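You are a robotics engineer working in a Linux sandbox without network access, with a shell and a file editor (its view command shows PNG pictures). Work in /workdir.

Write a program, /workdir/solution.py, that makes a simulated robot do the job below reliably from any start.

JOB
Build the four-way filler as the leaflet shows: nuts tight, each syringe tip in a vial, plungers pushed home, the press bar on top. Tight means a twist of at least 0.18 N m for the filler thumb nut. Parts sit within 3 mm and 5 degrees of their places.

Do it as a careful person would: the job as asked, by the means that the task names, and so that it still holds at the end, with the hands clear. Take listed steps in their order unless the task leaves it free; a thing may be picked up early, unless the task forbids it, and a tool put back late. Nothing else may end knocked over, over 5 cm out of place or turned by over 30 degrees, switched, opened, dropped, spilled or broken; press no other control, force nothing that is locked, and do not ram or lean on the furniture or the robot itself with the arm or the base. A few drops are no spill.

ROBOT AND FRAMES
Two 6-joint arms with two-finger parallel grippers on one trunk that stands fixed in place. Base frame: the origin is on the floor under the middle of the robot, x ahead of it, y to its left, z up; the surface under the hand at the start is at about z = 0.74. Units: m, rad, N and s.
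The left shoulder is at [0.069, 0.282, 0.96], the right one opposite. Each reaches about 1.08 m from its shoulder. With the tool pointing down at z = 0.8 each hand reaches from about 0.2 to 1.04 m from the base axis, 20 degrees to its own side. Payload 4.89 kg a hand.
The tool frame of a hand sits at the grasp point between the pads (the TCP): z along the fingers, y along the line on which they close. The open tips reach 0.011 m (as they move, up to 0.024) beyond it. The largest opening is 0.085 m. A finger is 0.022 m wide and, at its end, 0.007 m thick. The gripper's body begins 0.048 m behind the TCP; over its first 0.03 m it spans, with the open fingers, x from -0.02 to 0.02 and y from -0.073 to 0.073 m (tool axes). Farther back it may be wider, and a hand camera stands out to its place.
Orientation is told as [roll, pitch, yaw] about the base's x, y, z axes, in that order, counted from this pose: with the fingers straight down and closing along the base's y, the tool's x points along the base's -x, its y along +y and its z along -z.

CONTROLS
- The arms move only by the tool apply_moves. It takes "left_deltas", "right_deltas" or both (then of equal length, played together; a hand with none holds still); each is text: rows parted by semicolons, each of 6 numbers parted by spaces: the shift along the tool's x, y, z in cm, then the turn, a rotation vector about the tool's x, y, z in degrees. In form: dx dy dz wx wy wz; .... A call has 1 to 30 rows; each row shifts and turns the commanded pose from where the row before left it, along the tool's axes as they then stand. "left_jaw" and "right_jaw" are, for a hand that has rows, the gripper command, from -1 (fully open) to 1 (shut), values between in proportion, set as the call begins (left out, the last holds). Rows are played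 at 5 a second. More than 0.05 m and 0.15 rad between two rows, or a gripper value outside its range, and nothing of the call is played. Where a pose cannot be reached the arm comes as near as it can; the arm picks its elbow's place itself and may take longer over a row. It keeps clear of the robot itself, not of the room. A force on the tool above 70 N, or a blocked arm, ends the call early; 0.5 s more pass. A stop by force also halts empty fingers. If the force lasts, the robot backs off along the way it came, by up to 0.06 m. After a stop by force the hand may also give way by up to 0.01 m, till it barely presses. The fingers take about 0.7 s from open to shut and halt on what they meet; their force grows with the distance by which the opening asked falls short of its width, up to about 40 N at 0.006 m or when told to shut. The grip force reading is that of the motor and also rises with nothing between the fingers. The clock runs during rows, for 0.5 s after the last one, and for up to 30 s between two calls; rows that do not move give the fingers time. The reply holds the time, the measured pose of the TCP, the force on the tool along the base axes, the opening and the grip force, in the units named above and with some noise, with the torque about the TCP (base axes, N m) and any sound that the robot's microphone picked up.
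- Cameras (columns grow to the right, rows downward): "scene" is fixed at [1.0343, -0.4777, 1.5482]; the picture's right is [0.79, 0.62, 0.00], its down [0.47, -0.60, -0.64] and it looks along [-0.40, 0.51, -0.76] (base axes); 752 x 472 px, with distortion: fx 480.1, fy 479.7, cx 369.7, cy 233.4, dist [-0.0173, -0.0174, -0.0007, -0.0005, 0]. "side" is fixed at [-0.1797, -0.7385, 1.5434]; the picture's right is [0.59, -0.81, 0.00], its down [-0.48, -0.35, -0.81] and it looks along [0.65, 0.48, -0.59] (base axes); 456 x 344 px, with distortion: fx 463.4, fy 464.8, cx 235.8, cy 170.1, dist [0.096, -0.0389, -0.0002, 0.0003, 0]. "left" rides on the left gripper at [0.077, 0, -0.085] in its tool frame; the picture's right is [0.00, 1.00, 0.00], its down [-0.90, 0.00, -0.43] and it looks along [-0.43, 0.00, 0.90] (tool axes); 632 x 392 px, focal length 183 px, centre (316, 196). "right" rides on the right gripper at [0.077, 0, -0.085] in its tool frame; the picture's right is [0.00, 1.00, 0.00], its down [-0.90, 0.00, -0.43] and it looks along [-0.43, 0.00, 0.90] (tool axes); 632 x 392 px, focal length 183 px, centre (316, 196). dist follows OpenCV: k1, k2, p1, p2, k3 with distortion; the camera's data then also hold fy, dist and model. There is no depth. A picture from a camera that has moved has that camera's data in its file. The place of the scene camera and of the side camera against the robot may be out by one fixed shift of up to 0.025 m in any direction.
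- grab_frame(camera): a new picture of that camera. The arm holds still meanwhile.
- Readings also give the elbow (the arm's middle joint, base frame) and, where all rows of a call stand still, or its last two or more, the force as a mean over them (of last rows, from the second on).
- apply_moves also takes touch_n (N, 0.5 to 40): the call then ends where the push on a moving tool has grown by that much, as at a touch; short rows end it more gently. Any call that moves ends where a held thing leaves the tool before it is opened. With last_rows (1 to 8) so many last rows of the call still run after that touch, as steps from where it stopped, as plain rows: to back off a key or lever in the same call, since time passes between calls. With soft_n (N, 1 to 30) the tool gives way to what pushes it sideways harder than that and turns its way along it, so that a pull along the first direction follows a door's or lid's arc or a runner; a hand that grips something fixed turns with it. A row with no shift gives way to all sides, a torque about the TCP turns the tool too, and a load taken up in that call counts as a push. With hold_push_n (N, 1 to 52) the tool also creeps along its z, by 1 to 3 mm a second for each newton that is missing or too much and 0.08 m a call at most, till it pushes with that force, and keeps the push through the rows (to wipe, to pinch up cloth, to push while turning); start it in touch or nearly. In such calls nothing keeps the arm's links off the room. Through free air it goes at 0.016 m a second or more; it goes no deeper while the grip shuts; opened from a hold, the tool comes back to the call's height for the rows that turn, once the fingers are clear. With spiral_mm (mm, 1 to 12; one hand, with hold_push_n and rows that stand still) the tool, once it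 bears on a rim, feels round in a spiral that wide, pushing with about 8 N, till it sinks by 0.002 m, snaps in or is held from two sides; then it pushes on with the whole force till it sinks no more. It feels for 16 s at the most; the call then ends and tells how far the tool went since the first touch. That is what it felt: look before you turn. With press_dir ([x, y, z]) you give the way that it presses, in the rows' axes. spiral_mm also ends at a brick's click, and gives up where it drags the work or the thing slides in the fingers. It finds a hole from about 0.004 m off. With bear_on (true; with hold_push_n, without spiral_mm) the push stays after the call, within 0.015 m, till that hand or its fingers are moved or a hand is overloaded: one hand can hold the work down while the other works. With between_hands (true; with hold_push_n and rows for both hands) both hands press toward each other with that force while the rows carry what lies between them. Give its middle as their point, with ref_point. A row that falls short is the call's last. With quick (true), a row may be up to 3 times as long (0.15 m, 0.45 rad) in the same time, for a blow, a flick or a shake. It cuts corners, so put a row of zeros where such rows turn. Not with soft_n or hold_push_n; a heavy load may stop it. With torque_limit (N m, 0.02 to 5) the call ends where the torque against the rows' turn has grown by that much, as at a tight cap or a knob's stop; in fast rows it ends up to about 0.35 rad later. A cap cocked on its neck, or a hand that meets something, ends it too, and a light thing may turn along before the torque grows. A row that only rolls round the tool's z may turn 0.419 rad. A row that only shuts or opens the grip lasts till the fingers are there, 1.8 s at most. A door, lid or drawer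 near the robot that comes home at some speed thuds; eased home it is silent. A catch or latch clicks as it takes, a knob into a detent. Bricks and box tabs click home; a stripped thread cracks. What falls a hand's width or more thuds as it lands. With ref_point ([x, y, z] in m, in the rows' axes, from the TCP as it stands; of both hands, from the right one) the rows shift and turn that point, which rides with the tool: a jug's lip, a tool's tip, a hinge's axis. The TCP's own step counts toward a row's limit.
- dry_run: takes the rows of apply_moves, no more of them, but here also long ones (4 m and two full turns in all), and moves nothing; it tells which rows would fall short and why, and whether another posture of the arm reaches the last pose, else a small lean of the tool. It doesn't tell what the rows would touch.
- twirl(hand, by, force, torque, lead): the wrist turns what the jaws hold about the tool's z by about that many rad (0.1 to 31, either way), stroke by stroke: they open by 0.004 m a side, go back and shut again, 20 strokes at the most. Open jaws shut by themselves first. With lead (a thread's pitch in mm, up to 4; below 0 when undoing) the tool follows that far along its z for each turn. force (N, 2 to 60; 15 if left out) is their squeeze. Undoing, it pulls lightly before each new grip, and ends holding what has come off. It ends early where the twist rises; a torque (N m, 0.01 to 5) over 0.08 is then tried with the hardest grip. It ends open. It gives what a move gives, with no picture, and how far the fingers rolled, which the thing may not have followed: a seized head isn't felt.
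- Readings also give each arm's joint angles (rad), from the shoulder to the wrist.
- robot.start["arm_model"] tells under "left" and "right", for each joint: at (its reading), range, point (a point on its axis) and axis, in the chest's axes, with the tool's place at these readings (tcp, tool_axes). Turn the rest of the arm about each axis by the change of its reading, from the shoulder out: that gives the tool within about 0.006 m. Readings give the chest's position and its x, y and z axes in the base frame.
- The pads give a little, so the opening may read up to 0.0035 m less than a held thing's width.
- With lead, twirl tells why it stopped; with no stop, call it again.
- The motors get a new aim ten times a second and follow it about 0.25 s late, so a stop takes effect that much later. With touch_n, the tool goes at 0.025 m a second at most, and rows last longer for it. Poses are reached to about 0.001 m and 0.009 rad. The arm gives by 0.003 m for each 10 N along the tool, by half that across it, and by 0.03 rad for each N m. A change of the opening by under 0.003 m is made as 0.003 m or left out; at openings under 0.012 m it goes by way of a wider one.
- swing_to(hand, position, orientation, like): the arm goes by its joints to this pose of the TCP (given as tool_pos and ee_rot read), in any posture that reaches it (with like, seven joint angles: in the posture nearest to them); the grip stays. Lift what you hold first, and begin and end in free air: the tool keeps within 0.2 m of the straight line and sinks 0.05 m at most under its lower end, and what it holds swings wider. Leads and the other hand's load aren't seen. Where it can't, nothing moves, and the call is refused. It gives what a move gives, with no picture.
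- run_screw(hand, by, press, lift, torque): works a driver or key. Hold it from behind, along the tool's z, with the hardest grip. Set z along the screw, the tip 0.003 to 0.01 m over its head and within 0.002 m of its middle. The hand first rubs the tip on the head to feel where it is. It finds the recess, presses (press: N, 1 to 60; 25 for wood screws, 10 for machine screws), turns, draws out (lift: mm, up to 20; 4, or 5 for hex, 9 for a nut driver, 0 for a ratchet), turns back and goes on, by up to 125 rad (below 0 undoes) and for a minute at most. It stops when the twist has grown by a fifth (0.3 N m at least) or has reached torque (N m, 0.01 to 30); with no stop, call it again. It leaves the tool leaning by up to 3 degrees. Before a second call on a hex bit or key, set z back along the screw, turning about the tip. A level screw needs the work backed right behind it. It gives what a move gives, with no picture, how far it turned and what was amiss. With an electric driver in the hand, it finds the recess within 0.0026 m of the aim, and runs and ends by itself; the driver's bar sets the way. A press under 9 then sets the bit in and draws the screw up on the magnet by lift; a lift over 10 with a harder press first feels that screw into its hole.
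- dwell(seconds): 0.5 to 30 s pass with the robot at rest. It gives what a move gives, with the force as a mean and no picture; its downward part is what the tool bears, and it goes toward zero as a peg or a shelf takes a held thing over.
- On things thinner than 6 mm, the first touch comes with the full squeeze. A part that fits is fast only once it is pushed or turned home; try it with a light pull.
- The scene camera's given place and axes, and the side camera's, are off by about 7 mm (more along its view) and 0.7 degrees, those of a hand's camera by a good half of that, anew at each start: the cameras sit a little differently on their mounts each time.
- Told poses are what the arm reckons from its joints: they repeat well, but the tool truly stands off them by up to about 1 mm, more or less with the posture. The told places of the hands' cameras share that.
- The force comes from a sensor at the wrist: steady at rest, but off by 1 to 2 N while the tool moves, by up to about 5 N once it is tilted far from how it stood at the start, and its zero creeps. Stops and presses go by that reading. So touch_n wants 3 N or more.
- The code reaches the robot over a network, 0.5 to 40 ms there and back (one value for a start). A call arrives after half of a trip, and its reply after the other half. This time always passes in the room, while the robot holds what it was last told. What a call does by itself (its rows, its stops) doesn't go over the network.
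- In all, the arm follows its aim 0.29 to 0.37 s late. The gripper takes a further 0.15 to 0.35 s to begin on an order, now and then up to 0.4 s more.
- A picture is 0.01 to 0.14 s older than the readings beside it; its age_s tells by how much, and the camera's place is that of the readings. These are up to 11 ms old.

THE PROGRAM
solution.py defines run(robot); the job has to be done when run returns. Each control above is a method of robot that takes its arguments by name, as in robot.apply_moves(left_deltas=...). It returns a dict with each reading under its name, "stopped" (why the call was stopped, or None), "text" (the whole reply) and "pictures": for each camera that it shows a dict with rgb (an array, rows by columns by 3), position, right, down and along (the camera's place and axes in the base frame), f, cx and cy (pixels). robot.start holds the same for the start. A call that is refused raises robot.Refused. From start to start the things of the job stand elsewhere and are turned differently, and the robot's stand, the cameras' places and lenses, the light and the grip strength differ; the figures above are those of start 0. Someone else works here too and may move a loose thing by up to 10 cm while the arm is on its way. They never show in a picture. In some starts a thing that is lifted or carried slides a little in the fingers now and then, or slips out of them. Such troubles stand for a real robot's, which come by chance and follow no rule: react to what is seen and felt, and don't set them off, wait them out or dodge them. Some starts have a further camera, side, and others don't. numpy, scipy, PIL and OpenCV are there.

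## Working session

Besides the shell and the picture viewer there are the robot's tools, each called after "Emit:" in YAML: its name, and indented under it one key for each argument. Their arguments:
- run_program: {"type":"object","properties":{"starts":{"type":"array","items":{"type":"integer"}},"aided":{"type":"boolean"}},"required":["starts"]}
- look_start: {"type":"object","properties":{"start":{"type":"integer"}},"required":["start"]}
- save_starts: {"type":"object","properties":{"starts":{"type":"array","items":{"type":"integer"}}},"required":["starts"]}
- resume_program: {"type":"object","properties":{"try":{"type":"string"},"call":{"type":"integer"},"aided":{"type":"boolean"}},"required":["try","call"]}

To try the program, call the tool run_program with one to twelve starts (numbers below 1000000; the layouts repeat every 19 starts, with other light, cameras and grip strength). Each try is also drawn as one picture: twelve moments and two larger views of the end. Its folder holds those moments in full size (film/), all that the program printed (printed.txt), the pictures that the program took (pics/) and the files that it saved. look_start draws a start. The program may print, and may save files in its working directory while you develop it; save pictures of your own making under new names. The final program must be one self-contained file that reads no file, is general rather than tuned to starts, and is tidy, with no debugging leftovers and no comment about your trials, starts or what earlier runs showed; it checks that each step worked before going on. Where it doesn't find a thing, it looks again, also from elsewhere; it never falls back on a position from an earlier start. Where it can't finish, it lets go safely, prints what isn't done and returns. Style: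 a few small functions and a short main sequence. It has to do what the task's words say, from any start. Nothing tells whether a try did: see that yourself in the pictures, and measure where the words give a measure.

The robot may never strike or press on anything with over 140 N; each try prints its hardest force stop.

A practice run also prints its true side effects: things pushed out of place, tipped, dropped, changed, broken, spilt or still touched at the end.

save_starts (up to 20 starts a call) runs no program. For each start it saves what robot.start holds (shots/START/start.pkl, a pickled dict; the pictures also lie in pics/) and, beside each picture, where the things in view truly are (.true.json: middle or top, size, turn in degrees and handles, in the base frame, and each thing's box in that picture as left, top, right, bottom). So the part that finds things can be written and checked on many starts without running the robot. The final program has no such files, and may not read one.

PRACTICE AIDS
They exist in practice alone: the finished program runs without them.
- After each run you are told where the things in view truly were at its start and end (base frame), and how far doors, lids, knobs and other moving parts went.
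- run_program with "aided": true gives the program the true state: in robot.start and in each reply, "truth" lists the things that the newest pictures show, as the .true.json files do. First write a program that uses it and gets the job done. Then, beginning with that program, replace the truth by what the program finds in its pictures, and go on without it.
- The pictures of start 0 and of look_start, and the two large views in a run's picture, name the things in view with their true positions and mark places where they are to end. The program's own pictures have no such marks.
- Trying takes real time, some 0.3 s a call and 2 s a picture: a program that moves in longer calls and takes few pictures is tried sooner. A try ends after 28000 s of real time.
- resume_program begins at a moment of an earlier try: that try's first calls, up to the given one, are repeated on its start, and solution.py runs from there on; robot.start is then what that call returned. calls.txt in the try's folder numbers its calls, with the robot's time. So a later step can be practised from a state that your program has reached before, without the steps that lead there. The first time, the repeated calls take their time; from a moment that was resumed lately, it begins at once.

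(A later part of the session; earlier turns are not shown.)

```bash
cd /workdir && cat src/a_motion.py src/b_shapes.py
```

```text
"""Builds the four-way filler.

The hand cameras find the parts, a planner picks a hand and a grasp for each,
and every part is felt into its seat and checked before the next one is fetched.
Lengths are in metres, angles in degrees, poses are 4 x 4 matrices in the base frame.
"""
from contextlib import suppress
from dataclasses import dataclass, field
from functools import lru_cache
from itertools import product

import cv2
import numpy as np
from numpy.linalg import inv, norm
from scipy import ndimage
from scipy.sparse.csgraph import shortest_path
from scipy.spatial.transform import Rotation

TABLE = 0.74
DOWN = np.diag([-1.0, 1.0, -1.0, 1.0])


class Setback(Exception):
    """A step did not work out."""


# ------------------------------------------------------------------ poses

def frame(position=(0, 0, 0), yaw=0, pitch=0, roll=0):
    pose = np.eye(4)
    pose[:3, :3] = Rotation.from_euler("xyz", [roll, pitch, yaw], degrees=True).as_matrix()
    pose[:3, 3] = position
    return pose


def twist(step):
    """The pose made of a shift and a rotation vector (rad)."""
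    pose = np.eye(4)
    pose[:3, :3] = cv2.Rodrigues(np.array(step[3:], float))[0]
    pose[:3, 3] = step[:3]
    return pose


def untwist(pose):
    return np.r_[pose[:3, 3], Rotation.from_matrix(pose[:3, :3]).as_rotvec()]


def shifted(pose, x=0.0, y=0.0, z=0.0):
    pose = pose.copy()
    pose[..., :3, 3] += (x, y, z)
    return pose


def carry(pose, points):
    return points @ np.swapaxes(pose[..., :3, :3], -1, -2) + pose[..., None, :3, 3]


def unit(vectors):
    return vectors / np.maximum(norm(vectors, axis=-1, keepdims=True), 1e-12)


def heading(pose):
    return np.degrees(np.arctan2(pose[1, 0], pose[0, 0]))


def lean(pose):
    return np.degrees(np.arccos(np.clip(pose[2, 2], -1, 1)))


def apart(a, b):
    return norm(a[:2, 3] - b[:2, 3])


# ------------------------------------------------------------------ arms

def posture(side, tools):
    """For tool poses: the arm's spare reach, the wrist's roll (rad) and points in its links."""
    along = tools[..., :3, 2]
    shoulder = np.array([0.06, 0.42 * side, 0.96])
    wrist = tools[..., :3, 3] - 0.242 * along
    x, y = np.moveaxis((wrist - shoulder)[..., :2], -1, 0)
    swing = np.arctan2(y, x) + side * np.arcsin(0.134 / np.maximum(np.hypot(x, y), 0.135))
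    across = np.stack([-np.sin(swing), np.cos(swing), 0 * swing], -1)
    out = unit(np.cross(along, across))
    knuckle = wrist - 0.1 * out
    forearm = knuckle + side * 0.134 * across
    span = norm(forearm - shoulder, axis=-1, keepdims=True)
    ray = (forearm - shoulder) / span
    rise = np.sqrt(np.maximum(0.409 ** 2 - span ** 2 / 4, 0))
    elbow = (forearm + shoulder) / 2 + rise * np.cross(ray, across)
    camera_side = tools[..., :3, 0]
    roll = np.arctan2((camera_side * np.cross(along, out)).sum(-1), -(camera_side * out).sum(-1))
    links = [wrist, knuckle, (knuckle + forearm) / 2]
    links += [forearm + share * (elbow - forearm) for share in (0, 0.15, 0.3, 0.5)]
    return np.minimum(0.808 - span[..., 0], span[..., 0] - 0.2), roll, np.stack(links, -2)


def overreach(side, tools):
    """How far tool poses lie beyond the arm's reach or the wrist's stop."""
    spare, roll, _ = posture(side, tools)
    return np.maximum(np.maximum(-spare, 0.1 * (abs(roll) - 2.95)), 0)


def between(side, start, goal, step):
    """Tool poses on the straight way to the goal; the wrist stays off its stop."""
    roll = posture(side, start)[1] - posture(side, goal)[1]
    rest = untwist(goal @ twist([0, 0, 0, 0, 0, -roll]) @ inv(start))[3:]
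    way = goal[:3, 3] - start[:3, 3]
    count = int(np.ceil(max(norm(way) / step, (abs(roll) + norm(rest)) / (4 * step), 1) - 1e-6))
    shares = np.arange(1, count + 1)[:, None] / count
    poses = np.tile(np.eye(4), (count, 1, 1))
    poses[:, :3, :3] = (Rotation.from_rotvec(shares * rest).as_matrix() @ start[:3, :3]
                        @ Rotation.from_rotvec(shares * [0, 0, roll]).as_matrix())
    poses[:, :3, 3] = start[:3, 3] + shares * way
    return poses


class Hand:
    """One arm with its gripper and camera."""

    def __init__(self, robot, name):
        self.robot, self.name = robot, name
        self.side = 1 if name == "left" else -1
        self.home = frame((0.4, 0.55 * self.side, 1.08)) @ DOWN
        self.eye = np.eye(4)                # correction of the camera's told place
        self.table_colour = np.float32([100, 120, 145])
        self.opening = 0.085
        self.load = self.hold = None        # the thing in the fingers and its pose in the tool frame
        self.origin = None                  # where that thing was taken from
        self.snapped = False
        self.read(robot.start)

    def read(self, reply):
        roll, pitch, yaw = np.degrees(reply[self.name + "_ee_rot"])
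        self.aim = self.pose = frame(reply[self.name + "_tool_pos"], yaw, pitch, roll) @ DOWN
        self.gap = reply[self.name + "_finger_gap"]
        self.stopped = reply["stopped"] or ""
        self.snapped |= "heard: snap" in reply["text"]

    def call(self, control, **arguments):
        try:
            self.read(control(**arguments))
        except self.robot.Refused as refusal:
            raise Setback(f"the {self.name} arm refused a move: {refusal}") from refusal

    def play(self, poses, **feel):
        """Runs through tool poses; with a way to feel, only up to a touch."""
        for first in range(0, len(poses), 30):
            chain = [self.aim, *poses[first:first + 30]]
            steps = [untwist(inv(a) @ b) for a, b in zip(chain, chain[1:])]
            rows = ";".join(" ".join(f"{v:.4f}" for v in np.r_[100 * s[:3], np.degrees(s[3:])]) for s in steps)
            jaw = float(np.clip(1 - self.opening / 0.0425, -1, 1))
            self.call(self.robot.apply_moves, **{self.name + "_deltas": rows, self.name + "_jaw": jaw}, **feel)
            if self.load and ("left the tool" in self.stopped or self.gap < 0.004):
                part, self.load = self.load, None
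                part.pose = self.pose @ self.hold
                raise Setback(f"the {part.kind.name} slipped out of the fingers")
            if self.stopped and not feel:
                raise Setback(f"the {self.name} arm was stopped: {self.stopped}")
            if self.stopped:
                return
            miss = untwist(inv(chain[-1]) @ self.pose)
            if norm(miss[:3]) < 0.003 and norm(miss[3:]) < 0.03:
                self.aim = chain[-1] @ twist(0.25 * miss)

    def path(self, *stops, step=0.035):
        chain = [self.aim, *stops]
        return np.concatenate([between(self.side, a, b, step) for a, b in zip(chain, chain[1:])])

    def move(self, *stops, step=0.035, **feel):
        self.play(self.path(*stops, step=step), **feel)

    def lower(self, goal, force, slow=0.006):
        """Goes down to the goal, slowly at the end; returns how far over it a touch has stopped it."""
        near = shifted(goal, z=np.clip(self.aim[2, 3] - goal[2, 3], 0, slow))
        self.play([*self.path(near, step=0.004), *between(self.side, near, goal, 0.001)], touch_n=force)
        return self.pose[2, 3] - goal[2, 3]

    def set_jaws(self, opening):
        self.opening = opening
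        self.play([self.aim] * 2)

    def look(self):
        return View(self.robot.grab_frame(camera=self.name)["pictures"][self.name], self)
# ------------------------------------------------------------------ shapes

def prism(outline, low, high):
    """The corners of an upright convex solid, from millimetres."""
    return np.array([(x, y, z) for z in (low, high) for x, y in outline]) / 1000


def box(length, width, low, high, x=0):
    return prism([(x + i * length / 2, j * width / 2) for i, j in ((1, 1), (-1, 1), (-1, -1), (1, -1))], low, high)


def disc(diameter, low, high, x=0):
    angles = np.arange(16) * np.pi / 8
    return prism(np.c_[x + diameter / 2 * np.cos(angles), diameter / 2 * np.sin(angles)], low, high)


def rounded(length, width, low, high):
    angles = (np.arange(16) + 0.5) * np.pi / 8
    ring = np.c_[np.cos(angles), np.sin(angles)]
    return prism(4 * ring + np.sign(ring) * (length / 2 - 4, width / 2 - 4), low, high)


def skin(solid, spacing):
    """Points spread over the surface of a prism."""
    low, high = np.split(solid, 2)
    around = np.r_[0, np.cumsum(norm(np.roll(low, -1, 0) - low, axis=1))]
    stations = np.linspace(0, around[-1], int(around[-1] / spacing) + 4)
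    if len(low) < 8:
        stations = np.union1d(stations, around)
    ring = np.stack([np.interp(stations, around, np.r_[axis, axis[0]]) for axis in low.T], 1)
    rise = high[0] - low[0]
    wall = [ring + share * rise for share in np.linspace(0, 1, int(np.ceil(norm(rise) / spacing)) + 1)]
    face = (ring[::2] + low.mean(0)) / 2
    return np.vstack([*wall, face, face + rise])


def fingertip(gap):
    """How far the fingertips reach beyond the TCP."""
    return np.sqrt(0.0575 ** 2 - (gap / 2 - 0.0057) ** 2) - 0.0334


def gripper(gap):
    """The gripper's solids in the tool frame: those of both fingers, the palm and the camera."""
    y, z = 500 * gap, 1000 * fingertip(gap)
    finger = [([(y, z), (y + 7.5, z), (y + 7.5, z - 38), (y, z - 38)], 11),
              ([(y + 7, z - 5), (y + 13, z - 6), (y + 14, z - 32), (y + 7, z - 32)], 9),
              ([(y + 7, z - 28), (y + 16, z - 28), (y + 32, z - 48), (y + 32, z - 58), (y + 7, z - 58)], 14),
              ([(y + 1, z - 39), (y + 15, z - 39), (21, -80), (7, -80)], 20),
              ([(y + 18, z - 48), (y + 32, z - 48), (y / 4 + 62, -66), (y / 4 + 62, -93), (30, -90)], 14)]
    solids = [prism(outline, -half, half)[:, [2, 0, 1]] * (1, sign, 1) for outline, half in finger for sign in (1, -1)]
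    return solids + [disc(80, -200, -60), box(50, 48, -118, -72, x=77)]


def resting(kind, pitch, roll):
    """The pose of a thing that lies so tilted with its middle over the origin."""
    pose = frame(pitch=pitch, roll=roll)
    corners = carry(pose, kind.points)
    return shifted(pose, *-carry(pose, kind.solids[0]).mean(0)[:2], -corners[:, 2].min())


def pinch(width, z, x=0, yaw=0, roll=0):
    """A place to hold a thing, from millimetres: the pads close along the y axis of this frame."""
    return frame((x / 1000, 0, z / 1000), yaw, roll=roll), width / 1000


@dataclass(eq=False)
class Kind:
    """A kind of thing. Its frame has the origin under the middle of its foot and x along the filler."""
    name: str
    colour: str
    solids: list                                # its shape, as far as it has that colour
    extras: list = field(default_factory=list)  # the rest of its shape
    holes: list = field(default_factory=list)
    mark: tuple = None                          # colour and points of what tells its top
    turns: int = 2                              # headings in which it is the same
    shelf: float = 0.0                          # height over the table at which it stands when supplied
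    falls: tuple = ()                           # (pitch, roll) of the other ways in which it can lie
    rests: tuple = ()                           # (pitch, roll) in which it may be set down for a new grip
    pinches: tuple = ()                         # where to hold it to mount it
    spares: tuple = ()                          # where else to hold it, only to lay it better
    bite: float = 0.008                         # how far the fingertips should go beyond a pinch
    slide: float = 0.005                        # how far it may slide in the fingers, to be left free under it
    places: tuple = (0,)                        # its seats along the base (mm)
    level: float = 0.0                          # height of its foot in the seat
    entry: float = 0.0                          # depth of the seat
    play: float = 0.001                         # how far beside the seat it still finds in

    @property
    def points(self):
        return np.vstack(self.solids + self.extras)


@dataclass(eq=False)
class Thing:
    kind: Kind
    pose: np.ndarray
    seat: np.ndarray = None                     # its pose on the base, once it is in its seat
    done: bool = False

    @property
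    def middle(self):
        return carry(self.pose, self.kind.solids[0]).mean(0)


ROW = (-60, -20, 20, 60)
ENDS = (-105, 105)
LEAFLET = Kind("leaflet", "white", [prism([(0, 2), (152, 266), (154, 266), (2, 2)], -214, 214)[:, [0, 2, 1]]])
BASE = Kind("base", "walnut", [box(260, 96, 0, 22)],
            holes=[disc(19.2, 22, 22, x) for x in ROW] + [box(13, 51, 22, 22, x) for x in ENDS],
            pinches=(pinch(18.5, 19.5, 120.7, 90), pinch(18.5, 19.5, 120.7, -90)), bite=0.003)
VIAL = Kind("vial", "glass", [disc(18, 0, 54), disc(14, 54, 66)], mark=("glass", disc(10, 56, 64)), turns=24,
            falls=((90, 0),), rests=((0, 0), (90, 0)), pinches=(pinch(18, 38),), spares=(pinch(18, 12),),
            bite=0.016, slide=0.018, places=ROW, level=0.006, entry=0.016, play=0.0008)
UPRIGHT = Kind("upright", "red", [box(12, 50, 0, 135)], [disc(6, 135, 157)], mark=("white", disc(1, 142, 152)),
               shelf=0.006, falls=((90, 0), (0, 90)), rests=((0, 0), (90, 0)),
               pinches=(pinch(12, 120, yaw=90), pinch(50, 120)), bite=0.016, slide=0.022,
               spares=(pinch(12, 70, yaw=90), pinch(50, 70), pinch(12, 25, yaw=90), pinch(50, 25)),
               places=ENDS, level=0.006, entry=0.016, play=0.0006)
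PLATE = Kind("plate", "white", [box(244, 44, 0, 8)], holes=[disc(18.5, 0, 8, x) for x in ROW],
             shelf=0.016, rests=((0, 0),), pinches=(pinch(44, 4), pinch(44, 4, 20)),
             level=0.141, entry=0.022, play=0.0008)
NUT = Kind("nut", "brass", [disc(26, 7, 16), disc(13, 0, 7)], holes=[disc(6, 16, 16), disc(6, 0, 0)], turns=24,
           falls=((47, 0), (90, 0), (180, 0)), rests=((0, 0), (90, 0), (180, 0)), pinches=(pinch(26, 11.5),),
           places=ENDS, level=0.155, entry=0.008, play=0.0013)
BARREL = Kind("barrel", "white", [disc(17.4, 10, 84), rounded(21, 29, 84, 86), disc(4, 0, 10)],
              shelf=0.006, falls=((88, 0), (0, 85)), rests=((88, 0), (0, 85)),
              spares=tuple(pinch(17.4, z, yaw=yaw) for z in (55, 22) for yaw in range(0, 180, 30)),
              pinches=(pinch(29, 85), pinch(21, 85, yaw=90)), places=ROW, level=0.065, entry=0.074, play=0.0008)
PLUNGER = Kind("plunger", "purple", [disc(10, 0, 87), disc(18, 87, 89.5)], turns=24,
               shelf=0.006, falls=((87, 0),), rests=((87, 0),), pinches=(pinch(18, 88),), bite=0.016,
               spares=(pinch(10, 55), pinch(10, 15)),
               places=ROW, level=0.0755, entry=0.0755, play=0.0012)
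BAR = Kind("bar", "green", [box(156, 30, 0, 18)], mark=("white", box(30, 1, 18, 18)),
           shelf=0.008, falls=((0, 90), (0, 180)), rests=((0, 0), (0, 90), (0, 180), (90, 0)),
           pinches=(pinch(30, 9), pinch(30, 9, 35), pinch(18, 9, 35, roll=90), pinch(18, 9, 35, roll=-90)),
           level=0.16, entry=0.005, play=0.0007)
FLANGE = Kind("flange", "milky", [rounded(21, 29, 86, 86)])
THUMB = Kind("thumb rest", "purple", [disc(10, 86, 98), disc(18, 98, 100)])
PARTS = (VIAL, UPRIGHT, PLATE, NUT, BARREL, PLUNGER, BAR)
```

```bash
cd /workdir && cat src/c_vision.py
```

```text
# ------------------------------------------------------------------ seeing

def ramp(value, zero, one):
    return np.clip((value - zero) / (one - zero), 0, 1)


def fill(mask, points, value):
    hull = cv2.convexHull(np.clip(points, -5000, 5000).astype(np.float32))
    cv2.fillConvexPoly(mask, np.round(hull * 8).astype(np.int32), value, shift=3)


CONTRASTS = {"walnut": (1, 0, -1), "red": (1, -1.5, 0.5), "white": (0.3, 0, 0.4), "glass": (1.5, 1, 0.5),
             "milky": (-1.3, 0, 2.3)}
HUES = {"green": [(-1, 2, -1)], "purple": [(1.5, -3.2, 1.5)], "brass": [(0, 2, -2), (-2, 4, -2)]}


class View:
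    """A picture of a hand's camera, with its colours taken relative to those of the table."""

    def __init__(self, picture, hand):
        self.hand, self.mounted = hand, np.eye(4)
        self.mounted[:3] = np.array([picture[key] for key in ("right", "down", "along", "position")]).T
        self.lens = np.array([[picture["f"], 0, picture["cx"]], [0, picture["f"], picture["cy"]], [0, 0, 1]])
        self.clear = np.pad(np.ones(np.subtract(picture["rgb"].shape[:2], 6), np.uint8), 3)
        for solid in gripper(hand.gap)[:-1]:
            fill(self.clear, self.project(carry(hand.pose, solid))[0], 0)
        rgb = picture["rgb"].astype(np.float32) + 4
        red, green, blue = cv2.split(rgb)
        table = (blue > 1.2 * red) & (green > 1.05 * red) & (blue > 60)
        if table.sum() > 3000:
            hand.table_colour = np.median(rgb[table], axis=0)
        self.tone = cv2.GaussianBlur(rgb / hand.table_colour, (0, 0), 0.6)
        self.cover([])

    @property
    def camera(self):
        return self.mounted @ self.hand.eye

    def project(self, points):
        local = carry(inv(self.camera), points)
        local[:, 2] = np.maximum(local[:, 2], 0.01)
        return (local @ self.lens.T)[:, :2] / local[:, 2:], local

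    def mask(self, things):
        """Where things are in the picture."""
        mask = np.zeros_like(self.clear)
        for thing in things:
            for solid in thing.kind.solids + thing.kind.extras:
                pixels, local = self.project(carry(thing.pose, solid))
                if local[:, 2].max() > 0.02:
                    fill(mask, pixels, 1)
        return cv2.dilate(mask, np.ones((7, 7)))

    def cover(self, things, board=None):
        """Leaves these things, which are accounted for, out of further searches, save the one to be searched on."""
        self.known = self.mask(thing for thing in things if thing is not board)
        self.board, self.maps = self.mask(thing for thing in things if thing is board), {}

    def hide(self, things):
        """Keeps the outlines of things in front out of further fits."""
        self.clear &= 1 - self.mask(things)

    def contrast(self, colour):
        """A picture that is brighter on things of this colour than around them."""
        if colour in CONTRASTS:
            return self.tone @ np.float32(CONTRASTS[colour])
        hue = 0.8 * np.tanh(np.log(self.tone) @ np.float32(HUES[colour]).T).mean(-1)
        if colour != "brass":
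            return hue
        light, patch = self.tone[..., 1], np.ones((21, 21))
        bore = 1 - light / cv2.morphologyEx(light, cv2.MORPH_CLOSE, patch)
        return hue - 2 * bore * cv2.erode(cv2.morphologyEx(np.uint8(hue > 0.2), cv2.MORPH_CLOSE, patch), np.ones((7, 7)))

    def likeness(self, colour):
        """How much each pixel looks like the colour, and whether it can tell."""
        if colour not in self.maps:
            red, light, blue = cv2.split(np.log(self.tone))
            warm, lime = red - light, light - blue
            knows = np.float32(self.clear > self.known)
            if colour == "glass":
                rim = self.contrast("glass")
                rim -= cv2.morphologyEx(rim, cv2.MORPH_OPEN, np.ones((9, 9)))
                like = ramp(cv2.GaussianBlur(rim, (0, 0), 1.2), 0.1, 0.6) * ramp(red - blue, 0.85, 0.55)
                other = (abs(warm - 0.05) > 0.17) | (abs(lime - 0.05) > 0.2) | (light < -0.6)
                knows *= cv2.dilate(np.uint8(other), np.ones((5, 5))) <= self.board
            else:
                white = ramp(light, 0.15, 0.45) * ramp(np.hypot(warm - 0.15, lime - 0.18), 0.3, 0.2)
                wood = ramp(np.minimum(warm, lime), 0.2, 0.33) * ramp(warm, 0.8, 0.65)
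                like = {"white": white, "wood": wood, "walnut": wood * ramp(light, 0.3, 0),
                        "red": ramp(warm, 0.65, 0.85), "green": ramp(warm, -0.05, -0.2) * ramp(lime, 0.15, 0.3),
                        "purple": ramp(warm - lime, 0.1, 0.22) * ramp(lime, 0.1, 0),
                        "brass": np.maximum(ramp(lime - warm, 0.25, 0.45) * ramp(warm, 0.05, 0.15), 0.6 * white),
                        "table": ramp(np.hypot(warm, lime), 0.2, 0.1)}[colour]
            self.maps[colour] = np.dstack([like * knows, knows]).astype(np.float32)
        return self.maps[colour]


CELL = 0.002
CORNER = np.array([0.3, -0.8])
GRID = (800, 500)
PLACES = CORNER + CELL * np.dstack(np.meshgrid(np.arange(GRID[1]), np.arange(GRID[0])))


def cells(points):
    return (points[..., :2] - CORNER) / CELL


def sweep(views, colour, heights):
    """A map of the table: the share of the views that show the colour at these heights."""
    shares, pictures = [], [view.likeness(colour) for view in views]
    for z in heights:
        plane = np.array([[CELL, 0, CORNER[0]], [0, CELL, CORNER[1]], [0, 0, z], [0, 0, 1]])
        total = np.zeros((*GRID, 2), np.float32)
        for view, picture in zip(views, pictures):
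            warp = view.lens @ (inv(view.camera) @ plane)[:3]
            total += cv2.warpPerspective(picture, warp, GRID[::-1], flags=cv2.INTER_LINEAR | cv2.WARP_INVERSE_MAP)
        shares.append(total[..., 0] / (total[..., 1] + 0.5))
    return np.mean(shares, axis=0)


def footprints(chart, size, count):
    """The places and headings at which a patch of this size stands out most in a map."""
    reach = int(np.hypot(*size) / 2 / CELL) + 8
    y, x = np.mgrid[-reach:reach + 1, -reach:reach + 1] * CELL
    yaws = np.arange(0, 180, 180 if size[0] == size[1] else 6)
    scores = []
    for yaw in np.radians(yaws):
        outside = np.maximum(abs(x * np.cos(yaw) + y * np.sin(yaw)) - size[0] / 2,
                             abs(y * np.cos(yaw) - x * np.sin(yaw)) - size[1] / 2)
        patch, ring = outside < 0, (outside > 0.004) & (outside < 0.013)
        scores.append(cv2.filter2D(chart, -1, np.float32(patch / patch.sum() - ring / ring.sum())))
    best, turn = np.max(scores, axis=0), np.argmax(scores, axis=0)
    rows, columns = np.nonzero((best == cv2.dilate(best, np.ones((9, 9)))) & (best > 0.04))
    peaks = sorted(zip(best[rows, columns], columns, rows), reverse=True)[:count]
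    return [(score, PLACES[j, i], yaws[turn[j, i]]) for score, i, j in peaks]


def rim(view, pose, solid):
    """Points along the outline of a convex solid in a view, their outward normals, and the outline's sides."""
    pixels = view.project(carry(pose, solid))[0].astype(np.float32)
    order = cv2.convexHull(pixels, returnPoints=False)[:, 0]
    sides = pixels[np.roll(order, -1)] - pixels[order]
    around = np.r_[0, np.cumsum(norm(sides, axis=1))]
    count = int(np.clip(around[-1] / 2.5, 8, 120))
    place = np.interp((np.arange(count) + 0.5) / count * around[-1], around, np.arange(len(around)))
    side, share = np.minimum(place.astype(int), len(order) - 1), place[:, None] % 1
    outward = unit(sides[:, ::-1] * (1, -1))
    points = solid[order[side]] * (1 - share) + solid[np.roll(order, -1)[side]] * share
    return points, outward[side], (outward, (pixels[order] * outward).sum(1))


def outline(view, kind, pose):
    """Points of a thing on its outline in a view: in its frame, their outward normals, pixels and camera frame."""
    rims = [rim(view, pose, solid) for solid in kind.solids]
    points, normals = [], []
    for some, outward, own in rims:
        pixels = view.project(carry(pose, some))[0]
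        keep = np.ones(len(some), bool)
        for _, _, sides in rims:
            keep &= ((pixels @ sides[0].T - sides[1]).max(1) > 0.5) | (sides is own)
        points.append(some[keep])
        normals.append(outward[keep])
    for hole in kind.holes:
        low, high = np.split(hole, 2)
        if ((inv(pose) @ view.camera)[2, 3] - high[0, 2]) * (1 if high[0, 2] else -1) < 0.025:
            continue
        some, outward, _ = rim(view, pose, high)
        far_end, mouth = view.project(carry(pose, np.array([low.mean(0), high.mean(0)])))[0]
        sheer = outward @ (far_end - mouth) > -1e-6
        points.append(some[sheer])
        normals.append(-outward[sheer])
    points, normals = np.vstack(points), np.vstack(normals)
    pixels, local = view.project(carry(pose, points))
    column, row = np.round(np.clip(pixels, 0, np.array(view.clear.shape[::-1]) - 1)).astype(int).T
    keep = (view.clear[row, column] > 0) & (local[:, 2] > 0.03)
    return points[keep], normals[keep], pixels[keep], local[keep]


def edges(image, pixels, normals, reach):
    """How far along each normal the picture falls most steeply, and how steeply."""
    steps = np.arange(-reach - 1, reach + 1.1, 0.5)
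    samples = np.float32(pixels[:, None] + normals[:, None] * steps[:, None])
    profile = cv2.remap(image, samples[..., 0], samples[..., 1], cv2.INTER_CUBIC, borderMode=cv2.BORDER_REPLICATE)
    fall, steps = profile[:, :-2] - profile[:, 2:], steps[1:-1]
    peak = np.argmax((fall * np.exp(-0.5 * (steps / reach) ** 2))[:, 1:-1], axis=1) + 1
    before, at, after = (fall[np.arange(len(peak)), peak + i] for i in (-1, 0, 1))
    return steps[peak] + np.clip(0.25 * (before - after) / np.minimum(before - 2 * at + after, -1e-6), -1, 1), at


def fit(views, kind, start, spread, axes=None, reach=5, floor=0.0, hands=()):
    """Moves the thing's outline onto the edges in the views, and with it the cameras of the given hands.

    spread tells how far the start may be off along and about the axes (m, rad).
    Returns the pose and the share of the outline that lies on edges.
    """
    images = [view.contrast(kind.colour) for view in views]
    prior = np.r_[spread, 0.4, [0.004, 0.004, 0.004, 0.008, 0.008, 0.008] * len(hands)] ** -2.0
    first = axes = frame(Thing(kind, start).middle) if axes is None else axes
    inner, pose, swell, support = inv(axes) @ start, start, 0.0, 0.0
    for width in np.maximum(reach * 0.75 ** np.arange(10), 2):
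        slopes, misses, strengths = [], [], []
        for view, image in zip(views, images):
            points, normals, pixels, local = outline(view, kind, pose)
            above = carry(pose, points)[:, 2] >= floor
            if above.sum() < 4:
                continue
            points, normals, pixels, local = points[above], normals[above], pixels[above], local[above]
            miss, strength = edges(image, pixels, normals, width)
            push = np.c_[normals, -(normals * local[:, :2]).sum(1) / local[:, 2]] * view.lens[0, 0] / local[:, 2:]
            own = push @ (inv(view.camera) @ axes)[:3, :3]
            eyes = [-np.c_[push, np.cross(local, push)] * (view.hand is hand) for hand in hands]
            slopes.append(np.hstack([own, np.cross(carry(inner, points), own), np.ones((len(own), 1)), *eyes]))
            misses.append(miss - swell)
            strengths.append(strength)
        if not slopes:
            return start, 0.0
        slopes, misses, strengths = np.vstack(slopes), np.concatenate(misses), np.concatenate(strengths)
        trust = ramp(strengths, 0.03, 0.12)
        state = np.r_[untwist(inv(first) @ axes), swell, np.ravel([untwist(hand.eye) for hand in hands])]
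        step = np.zeros(len(state))
        for _ in range(4):
            weighted = slopes.T * trust / (0.3 + ((misses - slopes @ step) / (0.35 * width)) ** 2)
            step = np.linalg.solve(weighted @ slopes + np.diag(prior), weighted @ misses - prior * state)
        axes, swell = axes @ twist(step[:6]), swell + step[6]
        pose = axes @ inner
        for hand, change in zip(hands, step[7:].reshape(-1, 6)):
            hand.eye = hand.eye @ twist(change)
        support = np.mean(trust * (abs(misses - slopes @ step) < 1))
    return pose, support


LEVEL = (0.01, 0.01, 1e-5, 1e-5, 1e-5, 0.1)
FLAT = (0.01, 0.01, 0.01, 1e-5, 1e-5, 0.1)
ANYHOW = (0.01, 0.01, 0.01, 0.2, 0.2, 0.2)
SEATED = (0.001, 0.001, 1e-5, 1e-5, 1e-5, 0.3)
IN_HAND = (0.001, 0.0002, 0.001, 0.002, 0.03, 0.002)


def best_views(views, pose, count=7):
    """The views that show a place from nearest."""
    def distance(view):
        pixels, local = view.project(pose[None, :3, 3])
        column, row = np.clip(pixels[0], 0, np.array(view.clear.shape[::-1]) - 1).astype(int)
        return norm(local) + 1 - view.clear[row, column]
    return sorted(views, key=distance)[:count]


def find_table(views):
    """Maps of the table's top and of the part of it that is bare."""
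    bare = sweep(views, "table", [TABLE])
    top = np.zeros(GRID, np.uint8)
    fill(top, np.argwhere(cv2.erode(np.uint8(bare > 0.5), np.ones((5, 5))))[:, ::-1], 1)
    return top, bare


def find_leaflet(views, top, bare):
    _, middle, yaw = footprints(top * (1 - bare), (0.22, 0.43), 1)[0]
    starts = [frame((*middle, TABLE), (yaw + 90) % 180 - 90) @ frame((x, 0, 0)) for x in (-0.11, -0.14, -0.17)]
    for _ in range(2):
        fits = [fit(views, LEAFLET, start, (0.03, 0.02, 1e-5, 1e-5, 1e-5, 0.1), reach=14) for start in starts]
        starts = [max(fits, key=lambda one: one[1])[0]]
    return Thing(LEAFLET, starts[0])


def find_racks(views):
    """A height map of the wooden racks."""
    heights = np.full(GRID, TABLE, np.float32)
    for z in TABLE + np.arange(0.004, 0.033, 0.007):
        heights[cv2.morphologyEx(sweep(views, "wood", [z]), cv2.MORPH_OPEN, np.ones((3, 3))) > 0.7] = z + 0.002
    return heights


def showing(views, colour, pixels):
    """How much the views show a colour at these pixels of each."""
    total = np.zeros(2)
    for view, some in zip(views, map(np.float32, pixels)):
        if len(some):
            total += cv2.remap(view.likeness(colour), some[:, :1], some[:, 1:], cv2.INTER_LINEAR).mean((0, 1))
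    return total[0] / (total[1] + 0.15 * len(views))


def plainness(views, kind, pose):
    """How plainly a thing's colour fills its outline and the mark of its top shows."""
    rims = [outline(view, kind, pose)[1:3] for view in views]
    inside, outside = (showing(views, kind.colour, [pixels + out * normals for normals, pixels in rims]) for out in (-2, 4))
    if kind.mark is None:
        return inside - outside
    colour, points = kind.mark
    return inside - outside + 0.3 * showing(views, colour, [view.project(carry(pose, points))[0] for view in views])


def standing(kind, pose):
    """Whether a thing stands so that only its place and heading are unknown."""
    return kind in (BASE, VIAL, UPRIGHT, BARREL, PLUNGER) and lean(pose) < 1


def settled(kind, pose):
    """The pose turned about the thing's foot into the nearest way in which it can lie on a level top."""
    ups = [(frame(pitch=pitch, roll=roll) @ frame(yaw=360 * turn / kind.turns))[2, :3]
           for (pitch, roll), turn in product([(0, 0), *kind.falls, *kind.rests], range(kind.turns))]
    turn = np.cross(pose[:3, :3] @ max(ups, key=pose[2, :3].dot), (0, 0, 1))
    return frame(pose[:3, 3]) @ twist([0, 0, 0, *unit(turn) * np.arcsin(norm(turn))]) @ shifted(pose, *-pose[:3, 3])


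def hover(kind, pose):
    """How high a thing's lowest point is over the table."""
    return carry(pose, kind.points)[:, 2].min() - TABLE


def refine(views, kind, start, level=False):
    """Fits a thing that stands in its rack or on the table, or lies anyhow; returns a score and its pose."""
    views = best_views(views, start)
    if level or standing(kind, start):
        pose, support = fit(views, kind, start, LEVEL, floor=(TABLE + 5 * kind.shelf) * standing(kind, start))
    else:
        free = fit(views, kind, start, ANYHOW)
        flat = fit(views, kind, settled(kind, free[0]), FLAT)
        doubt = 0.04 if kind is not NUT else 0.15 if hover(kind, flat[0]) < 0.003 else -0.03
        pose, support = flat if flat[1] > free[1] - doubt else free
    odd = ramp(hover(kind, pose), -0.003, -0.015) + 0.2 * ramp(hover(kind, pose) - kind.shelf, 0.002, 0.007)
    return support + plainness(views, kind, pose) - odd, pose


def in_seat(views, kind, pose):
    """Whether close views show a part in this pose on the filler."""
    if kind is BARREL:
        filled = showing(views, "white", [view.project(carry(pose, disc(10, 84, 84)))[0] for view in views])
        return filled + fit(views, FLANGE, pose, SEATED, reach=4)[1] > 0.45
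    found, support = fit(views, kind, pose, FLAT, floor=pose[2, 3] + kind.entry * standing(kind, pose))
    return support > 0.5 and norm(untwist(inv(pose) @ found)[:3]) < 0.004


def flange_turn(views, pose):
    """How far the flange of a filled syringe is turned from this pose of its barrel."""
    for view in views:
        view.hide([Thing(THUMB, pose)])
    fits = [fit(views, FLANGE, pose @ frame(yaw=yaw), SEATED, reach=4) for yaw in range(0, 180, 20)]
    return (heading(inv(pose) @ max(fits, key=lambda one: one[1])[0]) + 90) % 180 - 90


def search(views, kind, count, floor=None):
    """Candidates (score, pose) for things of a kind, as they are supplied or else fallen on a floor of this height."""
    found = []
    for (pitch, roll), floor in [((0, 0), kind.shelf)] if floor is None else product([(0, 0), *kind.falls], [floor]):
        rest = resting(kind, pitch, roll)
        size = np.ptp(carry(rest, kind.solids[0]), axis=0)[:2].round(4)
        height = carry(rest, np.vstack(kind.solids))[:, 2].max()
        chart = sweep(views, kind.colour, TABLE + floor + np.linspace(0.4, 1, 4) * height)
        for _, middle, yaw in footprints(chart, size, count + 3):
            turns = (0, 180) if pitch or roll else (0, 45, 90, 135) if kind is BARREL else (0,)
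            found += [refine(views, kind, frame((*middle, TABLE + floor), yaw + turn) @ rest) for turn in turns]
    return found


def likeliest(kind, found, count, phantoms):
    """The best of the candidates that are plain enough and overlap neither each other nor a phantom."""
    things, phantoms = [], [thing for thing in phantoms if thing.kind is kind]
    for score, pose in sorted(found, key=lambda one: -one[0]):
        thing = Thing(kind, pose)
        if score > 0.6 and all(norm(thing.middle - other.middle) > 0.017 for other in things + phantoms):
            things.append(thing)
    return things[:count]
```

```bash
cd /workdir && cat src/d_plan.py
```

```text
# ------------------------------------------------------------------ planning

ASTRIDE = 0.008     # the opening at which the fingertips ride on a round part


def widened(heights, margin):
    size = 2 * round(margin / CELL) + 1
    return cv2.dilate(heights, cv2.getStructuringElement(cv2.MORPH_ELLIPSE if size < 20 else cv2.MORPH_RECT, (size, size)))


def look_up(chart, points):
    column, row = np.moveaxis(np.clip(cells(points) + 0.5, 0, np.subtract(GRID[::-1], 1)).astype(int), -1, 0)
    return chart[row, column]


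def depth(heights, points):
    """How far the deepest of each set of points lies under a height map."""
    return (look_up(heights, points) - points[..., 2]).max(-1)


@lru_cache(None)
def hand_skin(millimetres):
    *fingers, palm, camera = gripper(millimetres / 1000)
    return np.vstack([skin(solid, 0.012) for solid in fingers] + [skin(palm, 0.025), skin(camera, 0.02)])


@lru_cache(None)
def thing_skin(kind):
    return np.vstack([skin(solid, 0.01) for solid in kind.solids + kind.extras])


class Relief:
    """Height maps of what stands on the table, with margins for the fingers, for travel and for the arm."""

    def __init__(self, things, racks, felt):
        slices = []
        for thing in things:
            for solid in thing.kind.solids + thing.kind.extras:
                points = carry(thing.pose, skin(solid, np.ptp(solid, axis=0).max() / 16))
                levels = np.linspace(points[:, 2].min(), points[:, 2].max(), 13)
                slices += [(high, cells(points[points[:, 2] >= low])) for low, high in zip(levels, levels[1:])]
        self.hard = np.full(GRID, TABLE, np.float32)
        for z, points in sorted(slices, key=lambda one: one[0]):
            fill(self.hard, points, max(z, TABLE))
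        self.hard = np.maximum(self.hard, felt)
        self.all = np.maximum(self.hard, racks)
        self.soft = [(4, self.all), (2, widened(self.all, 0.004)), (1, widened(self.all, 0.01))]
        self.travel = np.maximum(widened(self.all, 0.016), TABLE + 0.035) + 0.012
        self.links = widened(self.hard, 0.05) + 0.065

    def rate(self, side, tools, gap, rise, slack=0.0):
        """The cost of tool poses that are entered from above, and how far each has to stop short."""
        costs, short = np.full(len(tools), np.inf), np.zeros(len(tools))
        tilt, skew = np.degrees(np.arccos(np.clip(-tools[:, 2, 2], -1, 1))), abs(tools[:, 2, 1])
        open_ = np.flatnonzero((tilt < 62) & (skew < 0.45))
        open_ = open_[overreach(side, tools[open_]) + overreach(side, shifted(tools[open_], z=rise)) == 0]
        open_ = open_[depth(self.hard, carry(tools[open_], gripper(gap)[0])) < slack]
        spare, roll, links = posture(side, shifted(tools[open_], z=rise))
        points = carry(tools[open_], hand_skin(round(1000 * gap)))
        lift = np.maximum(depth(self.hard, points) + (0.002 if slack else 0.001), 0)
        cost = (tilt[open_] / 22) ** 2 + (skew[open_] / 0.2) ** 2 + ramp(spare, 0.015, 0) + ramp(abs(roll), 2.4, 3)
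        cost += 4 * lift / max(slack, 0.001)
        for weight, heights in self.soft:
            cost += weight * np.sqrt(ramp(depth(heights, points) - lift, 0, 0.012))
        costs[open_] = np.where((lift <= slack) & (depth(self.links, links) + rise < 0), cost, np.inf)
        short[open_] = lift
        return costs, short

    def clear(self, hand, tools):
        """The tool poses, each raised till the hand and its load are well over everything."""
        lifts = [depth(self.travel, carry(tools, hand_skin(round(1000 * gap)))) for gap in (hand.gap, hand.opening)]
        lifts.append(depth(self.links, posture(hand.side, tools)[2]))
        if hand.load:
            kind = hand.load.kind
            lifts.append(depth(self.travel, carry(tools @ hand.hold, thing_skin(kind))) + kind.slide)
        tools = tools.copy()
        tools[:, 2, 3] += np.maximum(np.max(lifts, axis=0), 0)
        return tools

    def route(self, hand, goal):
        """Stops on a way over everything, from above the hand's pose to above the goal."""
        def drawn_in(pose, by):
            return shifted(pose, *by * unit(np.array([0.06, 0.3 * hand.side]) - pose[:2, 3]))

        ways = []
        for leave, arrive in product((0, 0.08, 0.16), repeat=2):
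            stops = [drawn_in(hand.aim, leave), drawn_in(goal, arrive), goal]
            way = self.clear(hand, hand.path(*stops, step=0.011))
            z = ndimage.maximum_filter1d(way[:, 2, 3], 5)
            way[:, 2, 3] = np.minimum(np.maximum.accumulate(z), np.maximum.accumulate(z[::-1])[::-1])
            ways.append((30 * overreach(hand.side, way).max() + way[:, 2, 3].max() + 0.002 * len(way), way))
        way = min(ways, key=lambda one: one[0])[1]
        above = self.clear(hand, goal[None])[0]
        return [shifted(hand.aim, z=max(way[0, 2, 3] - hand.aim[2, 3], 0))] * 2 + [*way[::3], way[-1], way[-1], above]


def headroom(relief, thing):
    """How far a thing can sink before it meets something."""
    return -depth(relief.hard, carry(thing.pose, thing_skin(thing.kind)))


@lru_cache(None)
def holds(kind):
    """The ways to hold a kind of thing: tool poses in its frame, the widths there, their costs and which are spares."""
    found = []
    pads = [(0.016, 0), (0.012, 0), (0.008, 0), (0.005, 0), (0.003, 0), (0.005, 0.006), (0.005, -0.006), (0.003, 0.008), (0.003, -0.008)]
    for (rank, (place, width)), tilt, (bite, aside) in product(enumerate(kind.pinches + kind.spares), range(-180, 180, 15), pads):
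        tool = place @ frame(pitch=tilt) @ DOWN @ frame((aside, 0, bite - fingertip(width)))
        if bite <= kind.bite and (kind is BASE or carry(inv(tool), kind.points)[:, 2].min() > -0.055):
            cost = min(rank, 1) * 1.5 + 1.5 * (kind.bite / bite - 1) ** 0.7 + 100 * abs(aside)
            found.append((tool, width, cost, rank >= len(kind.pinches)))
    return [np.array(column) for column in zip(*found)]


@dataclass
class Grip:
    """How a hand takes a thing from one pose and leaves it in another."""
    hand: Hand
    width: float
    tool: np.ndarray        # in the thing's frame
    start: np.ndarray
    goal: np.ndarray
    short: float            # how far over the goal it lets go
    seated: bool


def rate_holds(relief, hand, kind, pose, slack=0.0, seated=False):
    """For each hold of a thing in this pose: its cost, the best of its like poses, and how far it stops short."""
    tools, widths, own, spare = holds(kind)
    poses = np.array([pose @ frame(yaw=360 * turn / kind.turns) for turn in range(kind.turns)])
    costs, shorts = np.zeros((2, len(poses), len(tools)))
    rise = kind.entry + 0.02 if seated else 0.04
    for width in set(widths):
        some = widths == width
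        placed = (poses[:, None] @ tools[some]).reshape(-1, 4, 4)
        rated = relief.rate(hand.side, placed, width + (0.008 if seated else 0.012), rise, slack)
        costs[:, some], shorts[:, some] = np.reshape(rated, (2, len(poses), -1))
    if seated:
        costs[:, spare | ((kind is NUT) & (tools[:, 2, 2] > -0.999))] = np.inf
    best = costs.argmin(0)
    return costs.min(0) + own / 2, poses[best], shorts[best, np.arange(len(tools))]


def occupied(relief, top):
    """A height map that a thing on the table has to keep out of."""
    return widened(np.where(top, relief.all, 2 * TABLE).astype(np.float32), 0.006)


def openness(relief, top, enough):
    """A map of the room around each place on the table, less what it lies beyond easy reach."""
    free = (relief.all <= TABLE + 0.001) & (top > 0)
    room = CELL * (ndimage.distance_transform_edt(free) - ndimage.distance_transform_edt(~free))
    return np.minimum(room, enough) - np.maximum(np.hypot(PLACES[..., 0] - 0.06, abs(PLACES[..., 1]) - 0.42) - 0.75, 0)


def free_spots(relief, top, kind, *points):
    """The roomiest places for a thing on the table near these points."""
    worth = openness(relief, top, np.ptp(kind.points, axis=0).max() / 2 + 0.04)
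    for point in points:
        best = np.unravel_index((worth - 0.1 * norm(PLACES - point, axis=-1)).argmax(), GRID)
        yield PLACES[best]
        worth[norm(PLACES - PLACES[best], axis=-1) < 0.12] = -np.inf


def plan(relief, top, hands, part, seat):
    """The grip that takes a part to its seat or, where none does well, first to a better place on the table."""
    kind = part.kind
    poses = [part.pose, seat]
    rated = [[rate_holds(relief, hand, kind, part.pose) for hand in hands],
             [rate_holds(relief, hand, kind, seat, kind.entry / 2, seated=True) for hand in hands]]

    def links():
        costs = np.array([np.concatenate([one[0] for one in both]) for both in rated])
        return np.array([(row + costs).min(1) for row in costs]), costs

    if links()[0][0, 1] > 22:
        taken = occupied(relief, top)
        for spot, (pitch, roll) in product(free_spots(relief, top, kind, *[part.pose[:2, 3], seat[:2, 3]] * 2), kind.rests):
            yaws = (0,) if pitch % 180 == 0 and kind.turns > 2 else range(0, 360, 45)
            laid = [frame((*spot, TABLE), yaw) @ resting(kind, pitch, roll) for yaw in yaws]
            poses += [pose for pose in laid if depth(taken, carry(pose, thing_skin(kind))) < 0.001]
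        rated += [[rate_holds(relief, hand, kind, pose, 0.006) for hand in hands] for pose in poses[2:]]
    steps, costs = links()
    steps += 10
    total = steps[0] + shortest_path(steps, indices=1)
    total[0] = np.inf
    goal = total.argmin()
    if np.isinf(total[goal]):
        return None
    side, hold = divmod((costs[0] + costs[goal]).argmin(), costs.shape[1] // len(hands))
    tools, widths, *_ = holds(kind)
    return Grip(hands[side], widths[hold], tools[hold], rated[0][side][1][hold], rated[goal][side][1][hold],
                rated[goal][side][2][hold], goal == 1)


def plan_nudge(relief, top, hands, part):
    """A hand, its pose with the fingertips astride a fallen part, and the way that draws the part into the open."""
    body, axis = carry(part.pose, skin(part.kind.solids[0], 0.005)), part.pose[:3, 2]
    angles = np.radians(range(0, 360, 15))
    ways = np.vstack([length * np.c_[np.cos(angles), np.sin(angles), 0 * angles] for length in (0.02, 0.04, 0.06)])
    room = openness(relief, top, 0.04)
    rooms = [look_up(room, body + share * ways[:, None]) for share in (0, 0.3, 0.6, 1)]
    gains = np.diff(np.mean(rooms, 2) + np.min(rooms, 2), axis=0)
    gains = (gains + np.minimum(gains, 0)).sum(0)
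    crest = frame((*part.middle[:2], body[:, 2].max()), np.degrees(np.arctan2(axis[1], axis[0])))
    stances = np.array(list(product((0, 180), (-0.3, 0, 0.3), range(-40, 41, 20), (-15, 0, 15))))
    tools = np.array([crest @ frame(yaw=yaw) @ frame((along * np.ptp(body @ axis), 0, 0), 0, pitch, roll)
                      @ DOWN @ frame((0.011 * np.sign(pitch), 0, -fingertip(ASTRIDE))) for yaw, along, pitch, roll in stances])
    for way in ways[np.argsort(-gains)[:(gains > 0.005).sum()]]:
        costs = [sum(relief.rate(hand.side, shifted(tools, *share * way), ASTRIDE, 0.04)[0] for share in (0, 0.5, 1))
                 + 10 * abs(stances[:, 1]) for hand in hands]
        side, stance = np.unravel_index(np.argmin(costs), np.shape(costs))
        if costs[side][stance] < 30:
            return hands[side], tools[stance], way
    return None


def shortfall(base):
    """How far the studs of a base in this pose lie beyond where an upright tool can turn their nuts."""
    tools = np.array([frame((base @ (x / 1000, 0, 0.215, 1))[:3]) @ DOWN for x in ENDS])
    return np.maximum(0.008 - np.maximum(posture(1, tools)[0], posture(-1, tools)[0]), 0).sum()


def plan_drag(relief, top, hands, base):
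    """The grip on an end wall that draws the base best toward the robot."""
    tools, widths, own, _ = holds(BASE)
    taken = occupied(relief, top)
    outline_ = skin(box(260, 96, 2, 2), 0.005)
    options = []
    for end, angle, way in product((0, 180), np.radians(range(0, 360, 15)), (0.02, 0.035, 0.05, 0.07, 0.09)):
        start = base @ frame(yaw=end)
        pivot = frame((-0.09, 0, 0))
        moves = [start @ frame((share * way * np.cos(angle), 0, 0)) @ pivot
                 @ frame(yaw=np.degrees(share * way * np.sin(angle) / 0.21)) @ inv(pivot) for share in (0.5, 1)]
        gain = shortfall(base) - shortfall(moves[1])
        if gain > 0 and depth(taken, carry(np.array(moves), outline_)).max() < 0:
            options.append((way - 5 * gain + 0.02 * (shortfall(moves[1]) > 0), start, moves[1]))
    for _, start, goal in sorted(options, key=lambda one: one[0]):
        costs = [own + sum(relief.rate(hand.side, pose @ tools, 0.024, 0.04)[0] for pose in (start, goal)) for hand in hands]
        side, hold = np.unravel_index(np.argmin(costs), np.shape(costs))
        if costs[side][hold] < 20:
            return Grip(hands[side], widths[hold], tools[hold], start, goal, 0, False)
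    return None


def viewpoints(relief, hand, point, count):
    """Tool poses from which the hand's camera sees a point closely, from several sides."""
    inward = unit(np.array([0.06, 0.42 * hand.side]) - point[:2])
    ways = list(product(range(0, 360, 30), (0, 15, 30), (0, 0.04, 0.08, 0.12)))
    tools = relief.clear(hand, np.array([
        frame(point + (*(back * inward), 0.045)) @ twist([0, 0, 0, *np.radians(tilt) * inward[::-1] * (-1, 1), 0])
        @ frame(yaw=yaw) @ DOWN for yaw, tilt, back in ways]))
    cameras = carry(tools, np.array([[0.077, 0, -0.085]]))[:, 0]
    seen = ((point - cameras)[:, None] @ tools[:, :3, :3])[:, 0]
    distance = norm(seen, axis=1)
    central = seen @ (-0.26, 0, 0.97) / distance
    costs = distance + 0.3 * ramp(central, 0.97, 0.75) + 0.001 * np.array(ways)[:, 1] + (overreach(hand.side, tools) > 0)
    chosen = []
    for _ in range(count):
        chosen.append(costs.argmin())
        costs += 0.2 * ramp(norm(cameras - cameras[chosen[-1]], axis=1), 0.16, 0)
    return sorted((tools[i] for i in chosen if overreach(hand.side, tools[i]) == 0), key=lambda tool: posture(hand.side, tool)[1])
```

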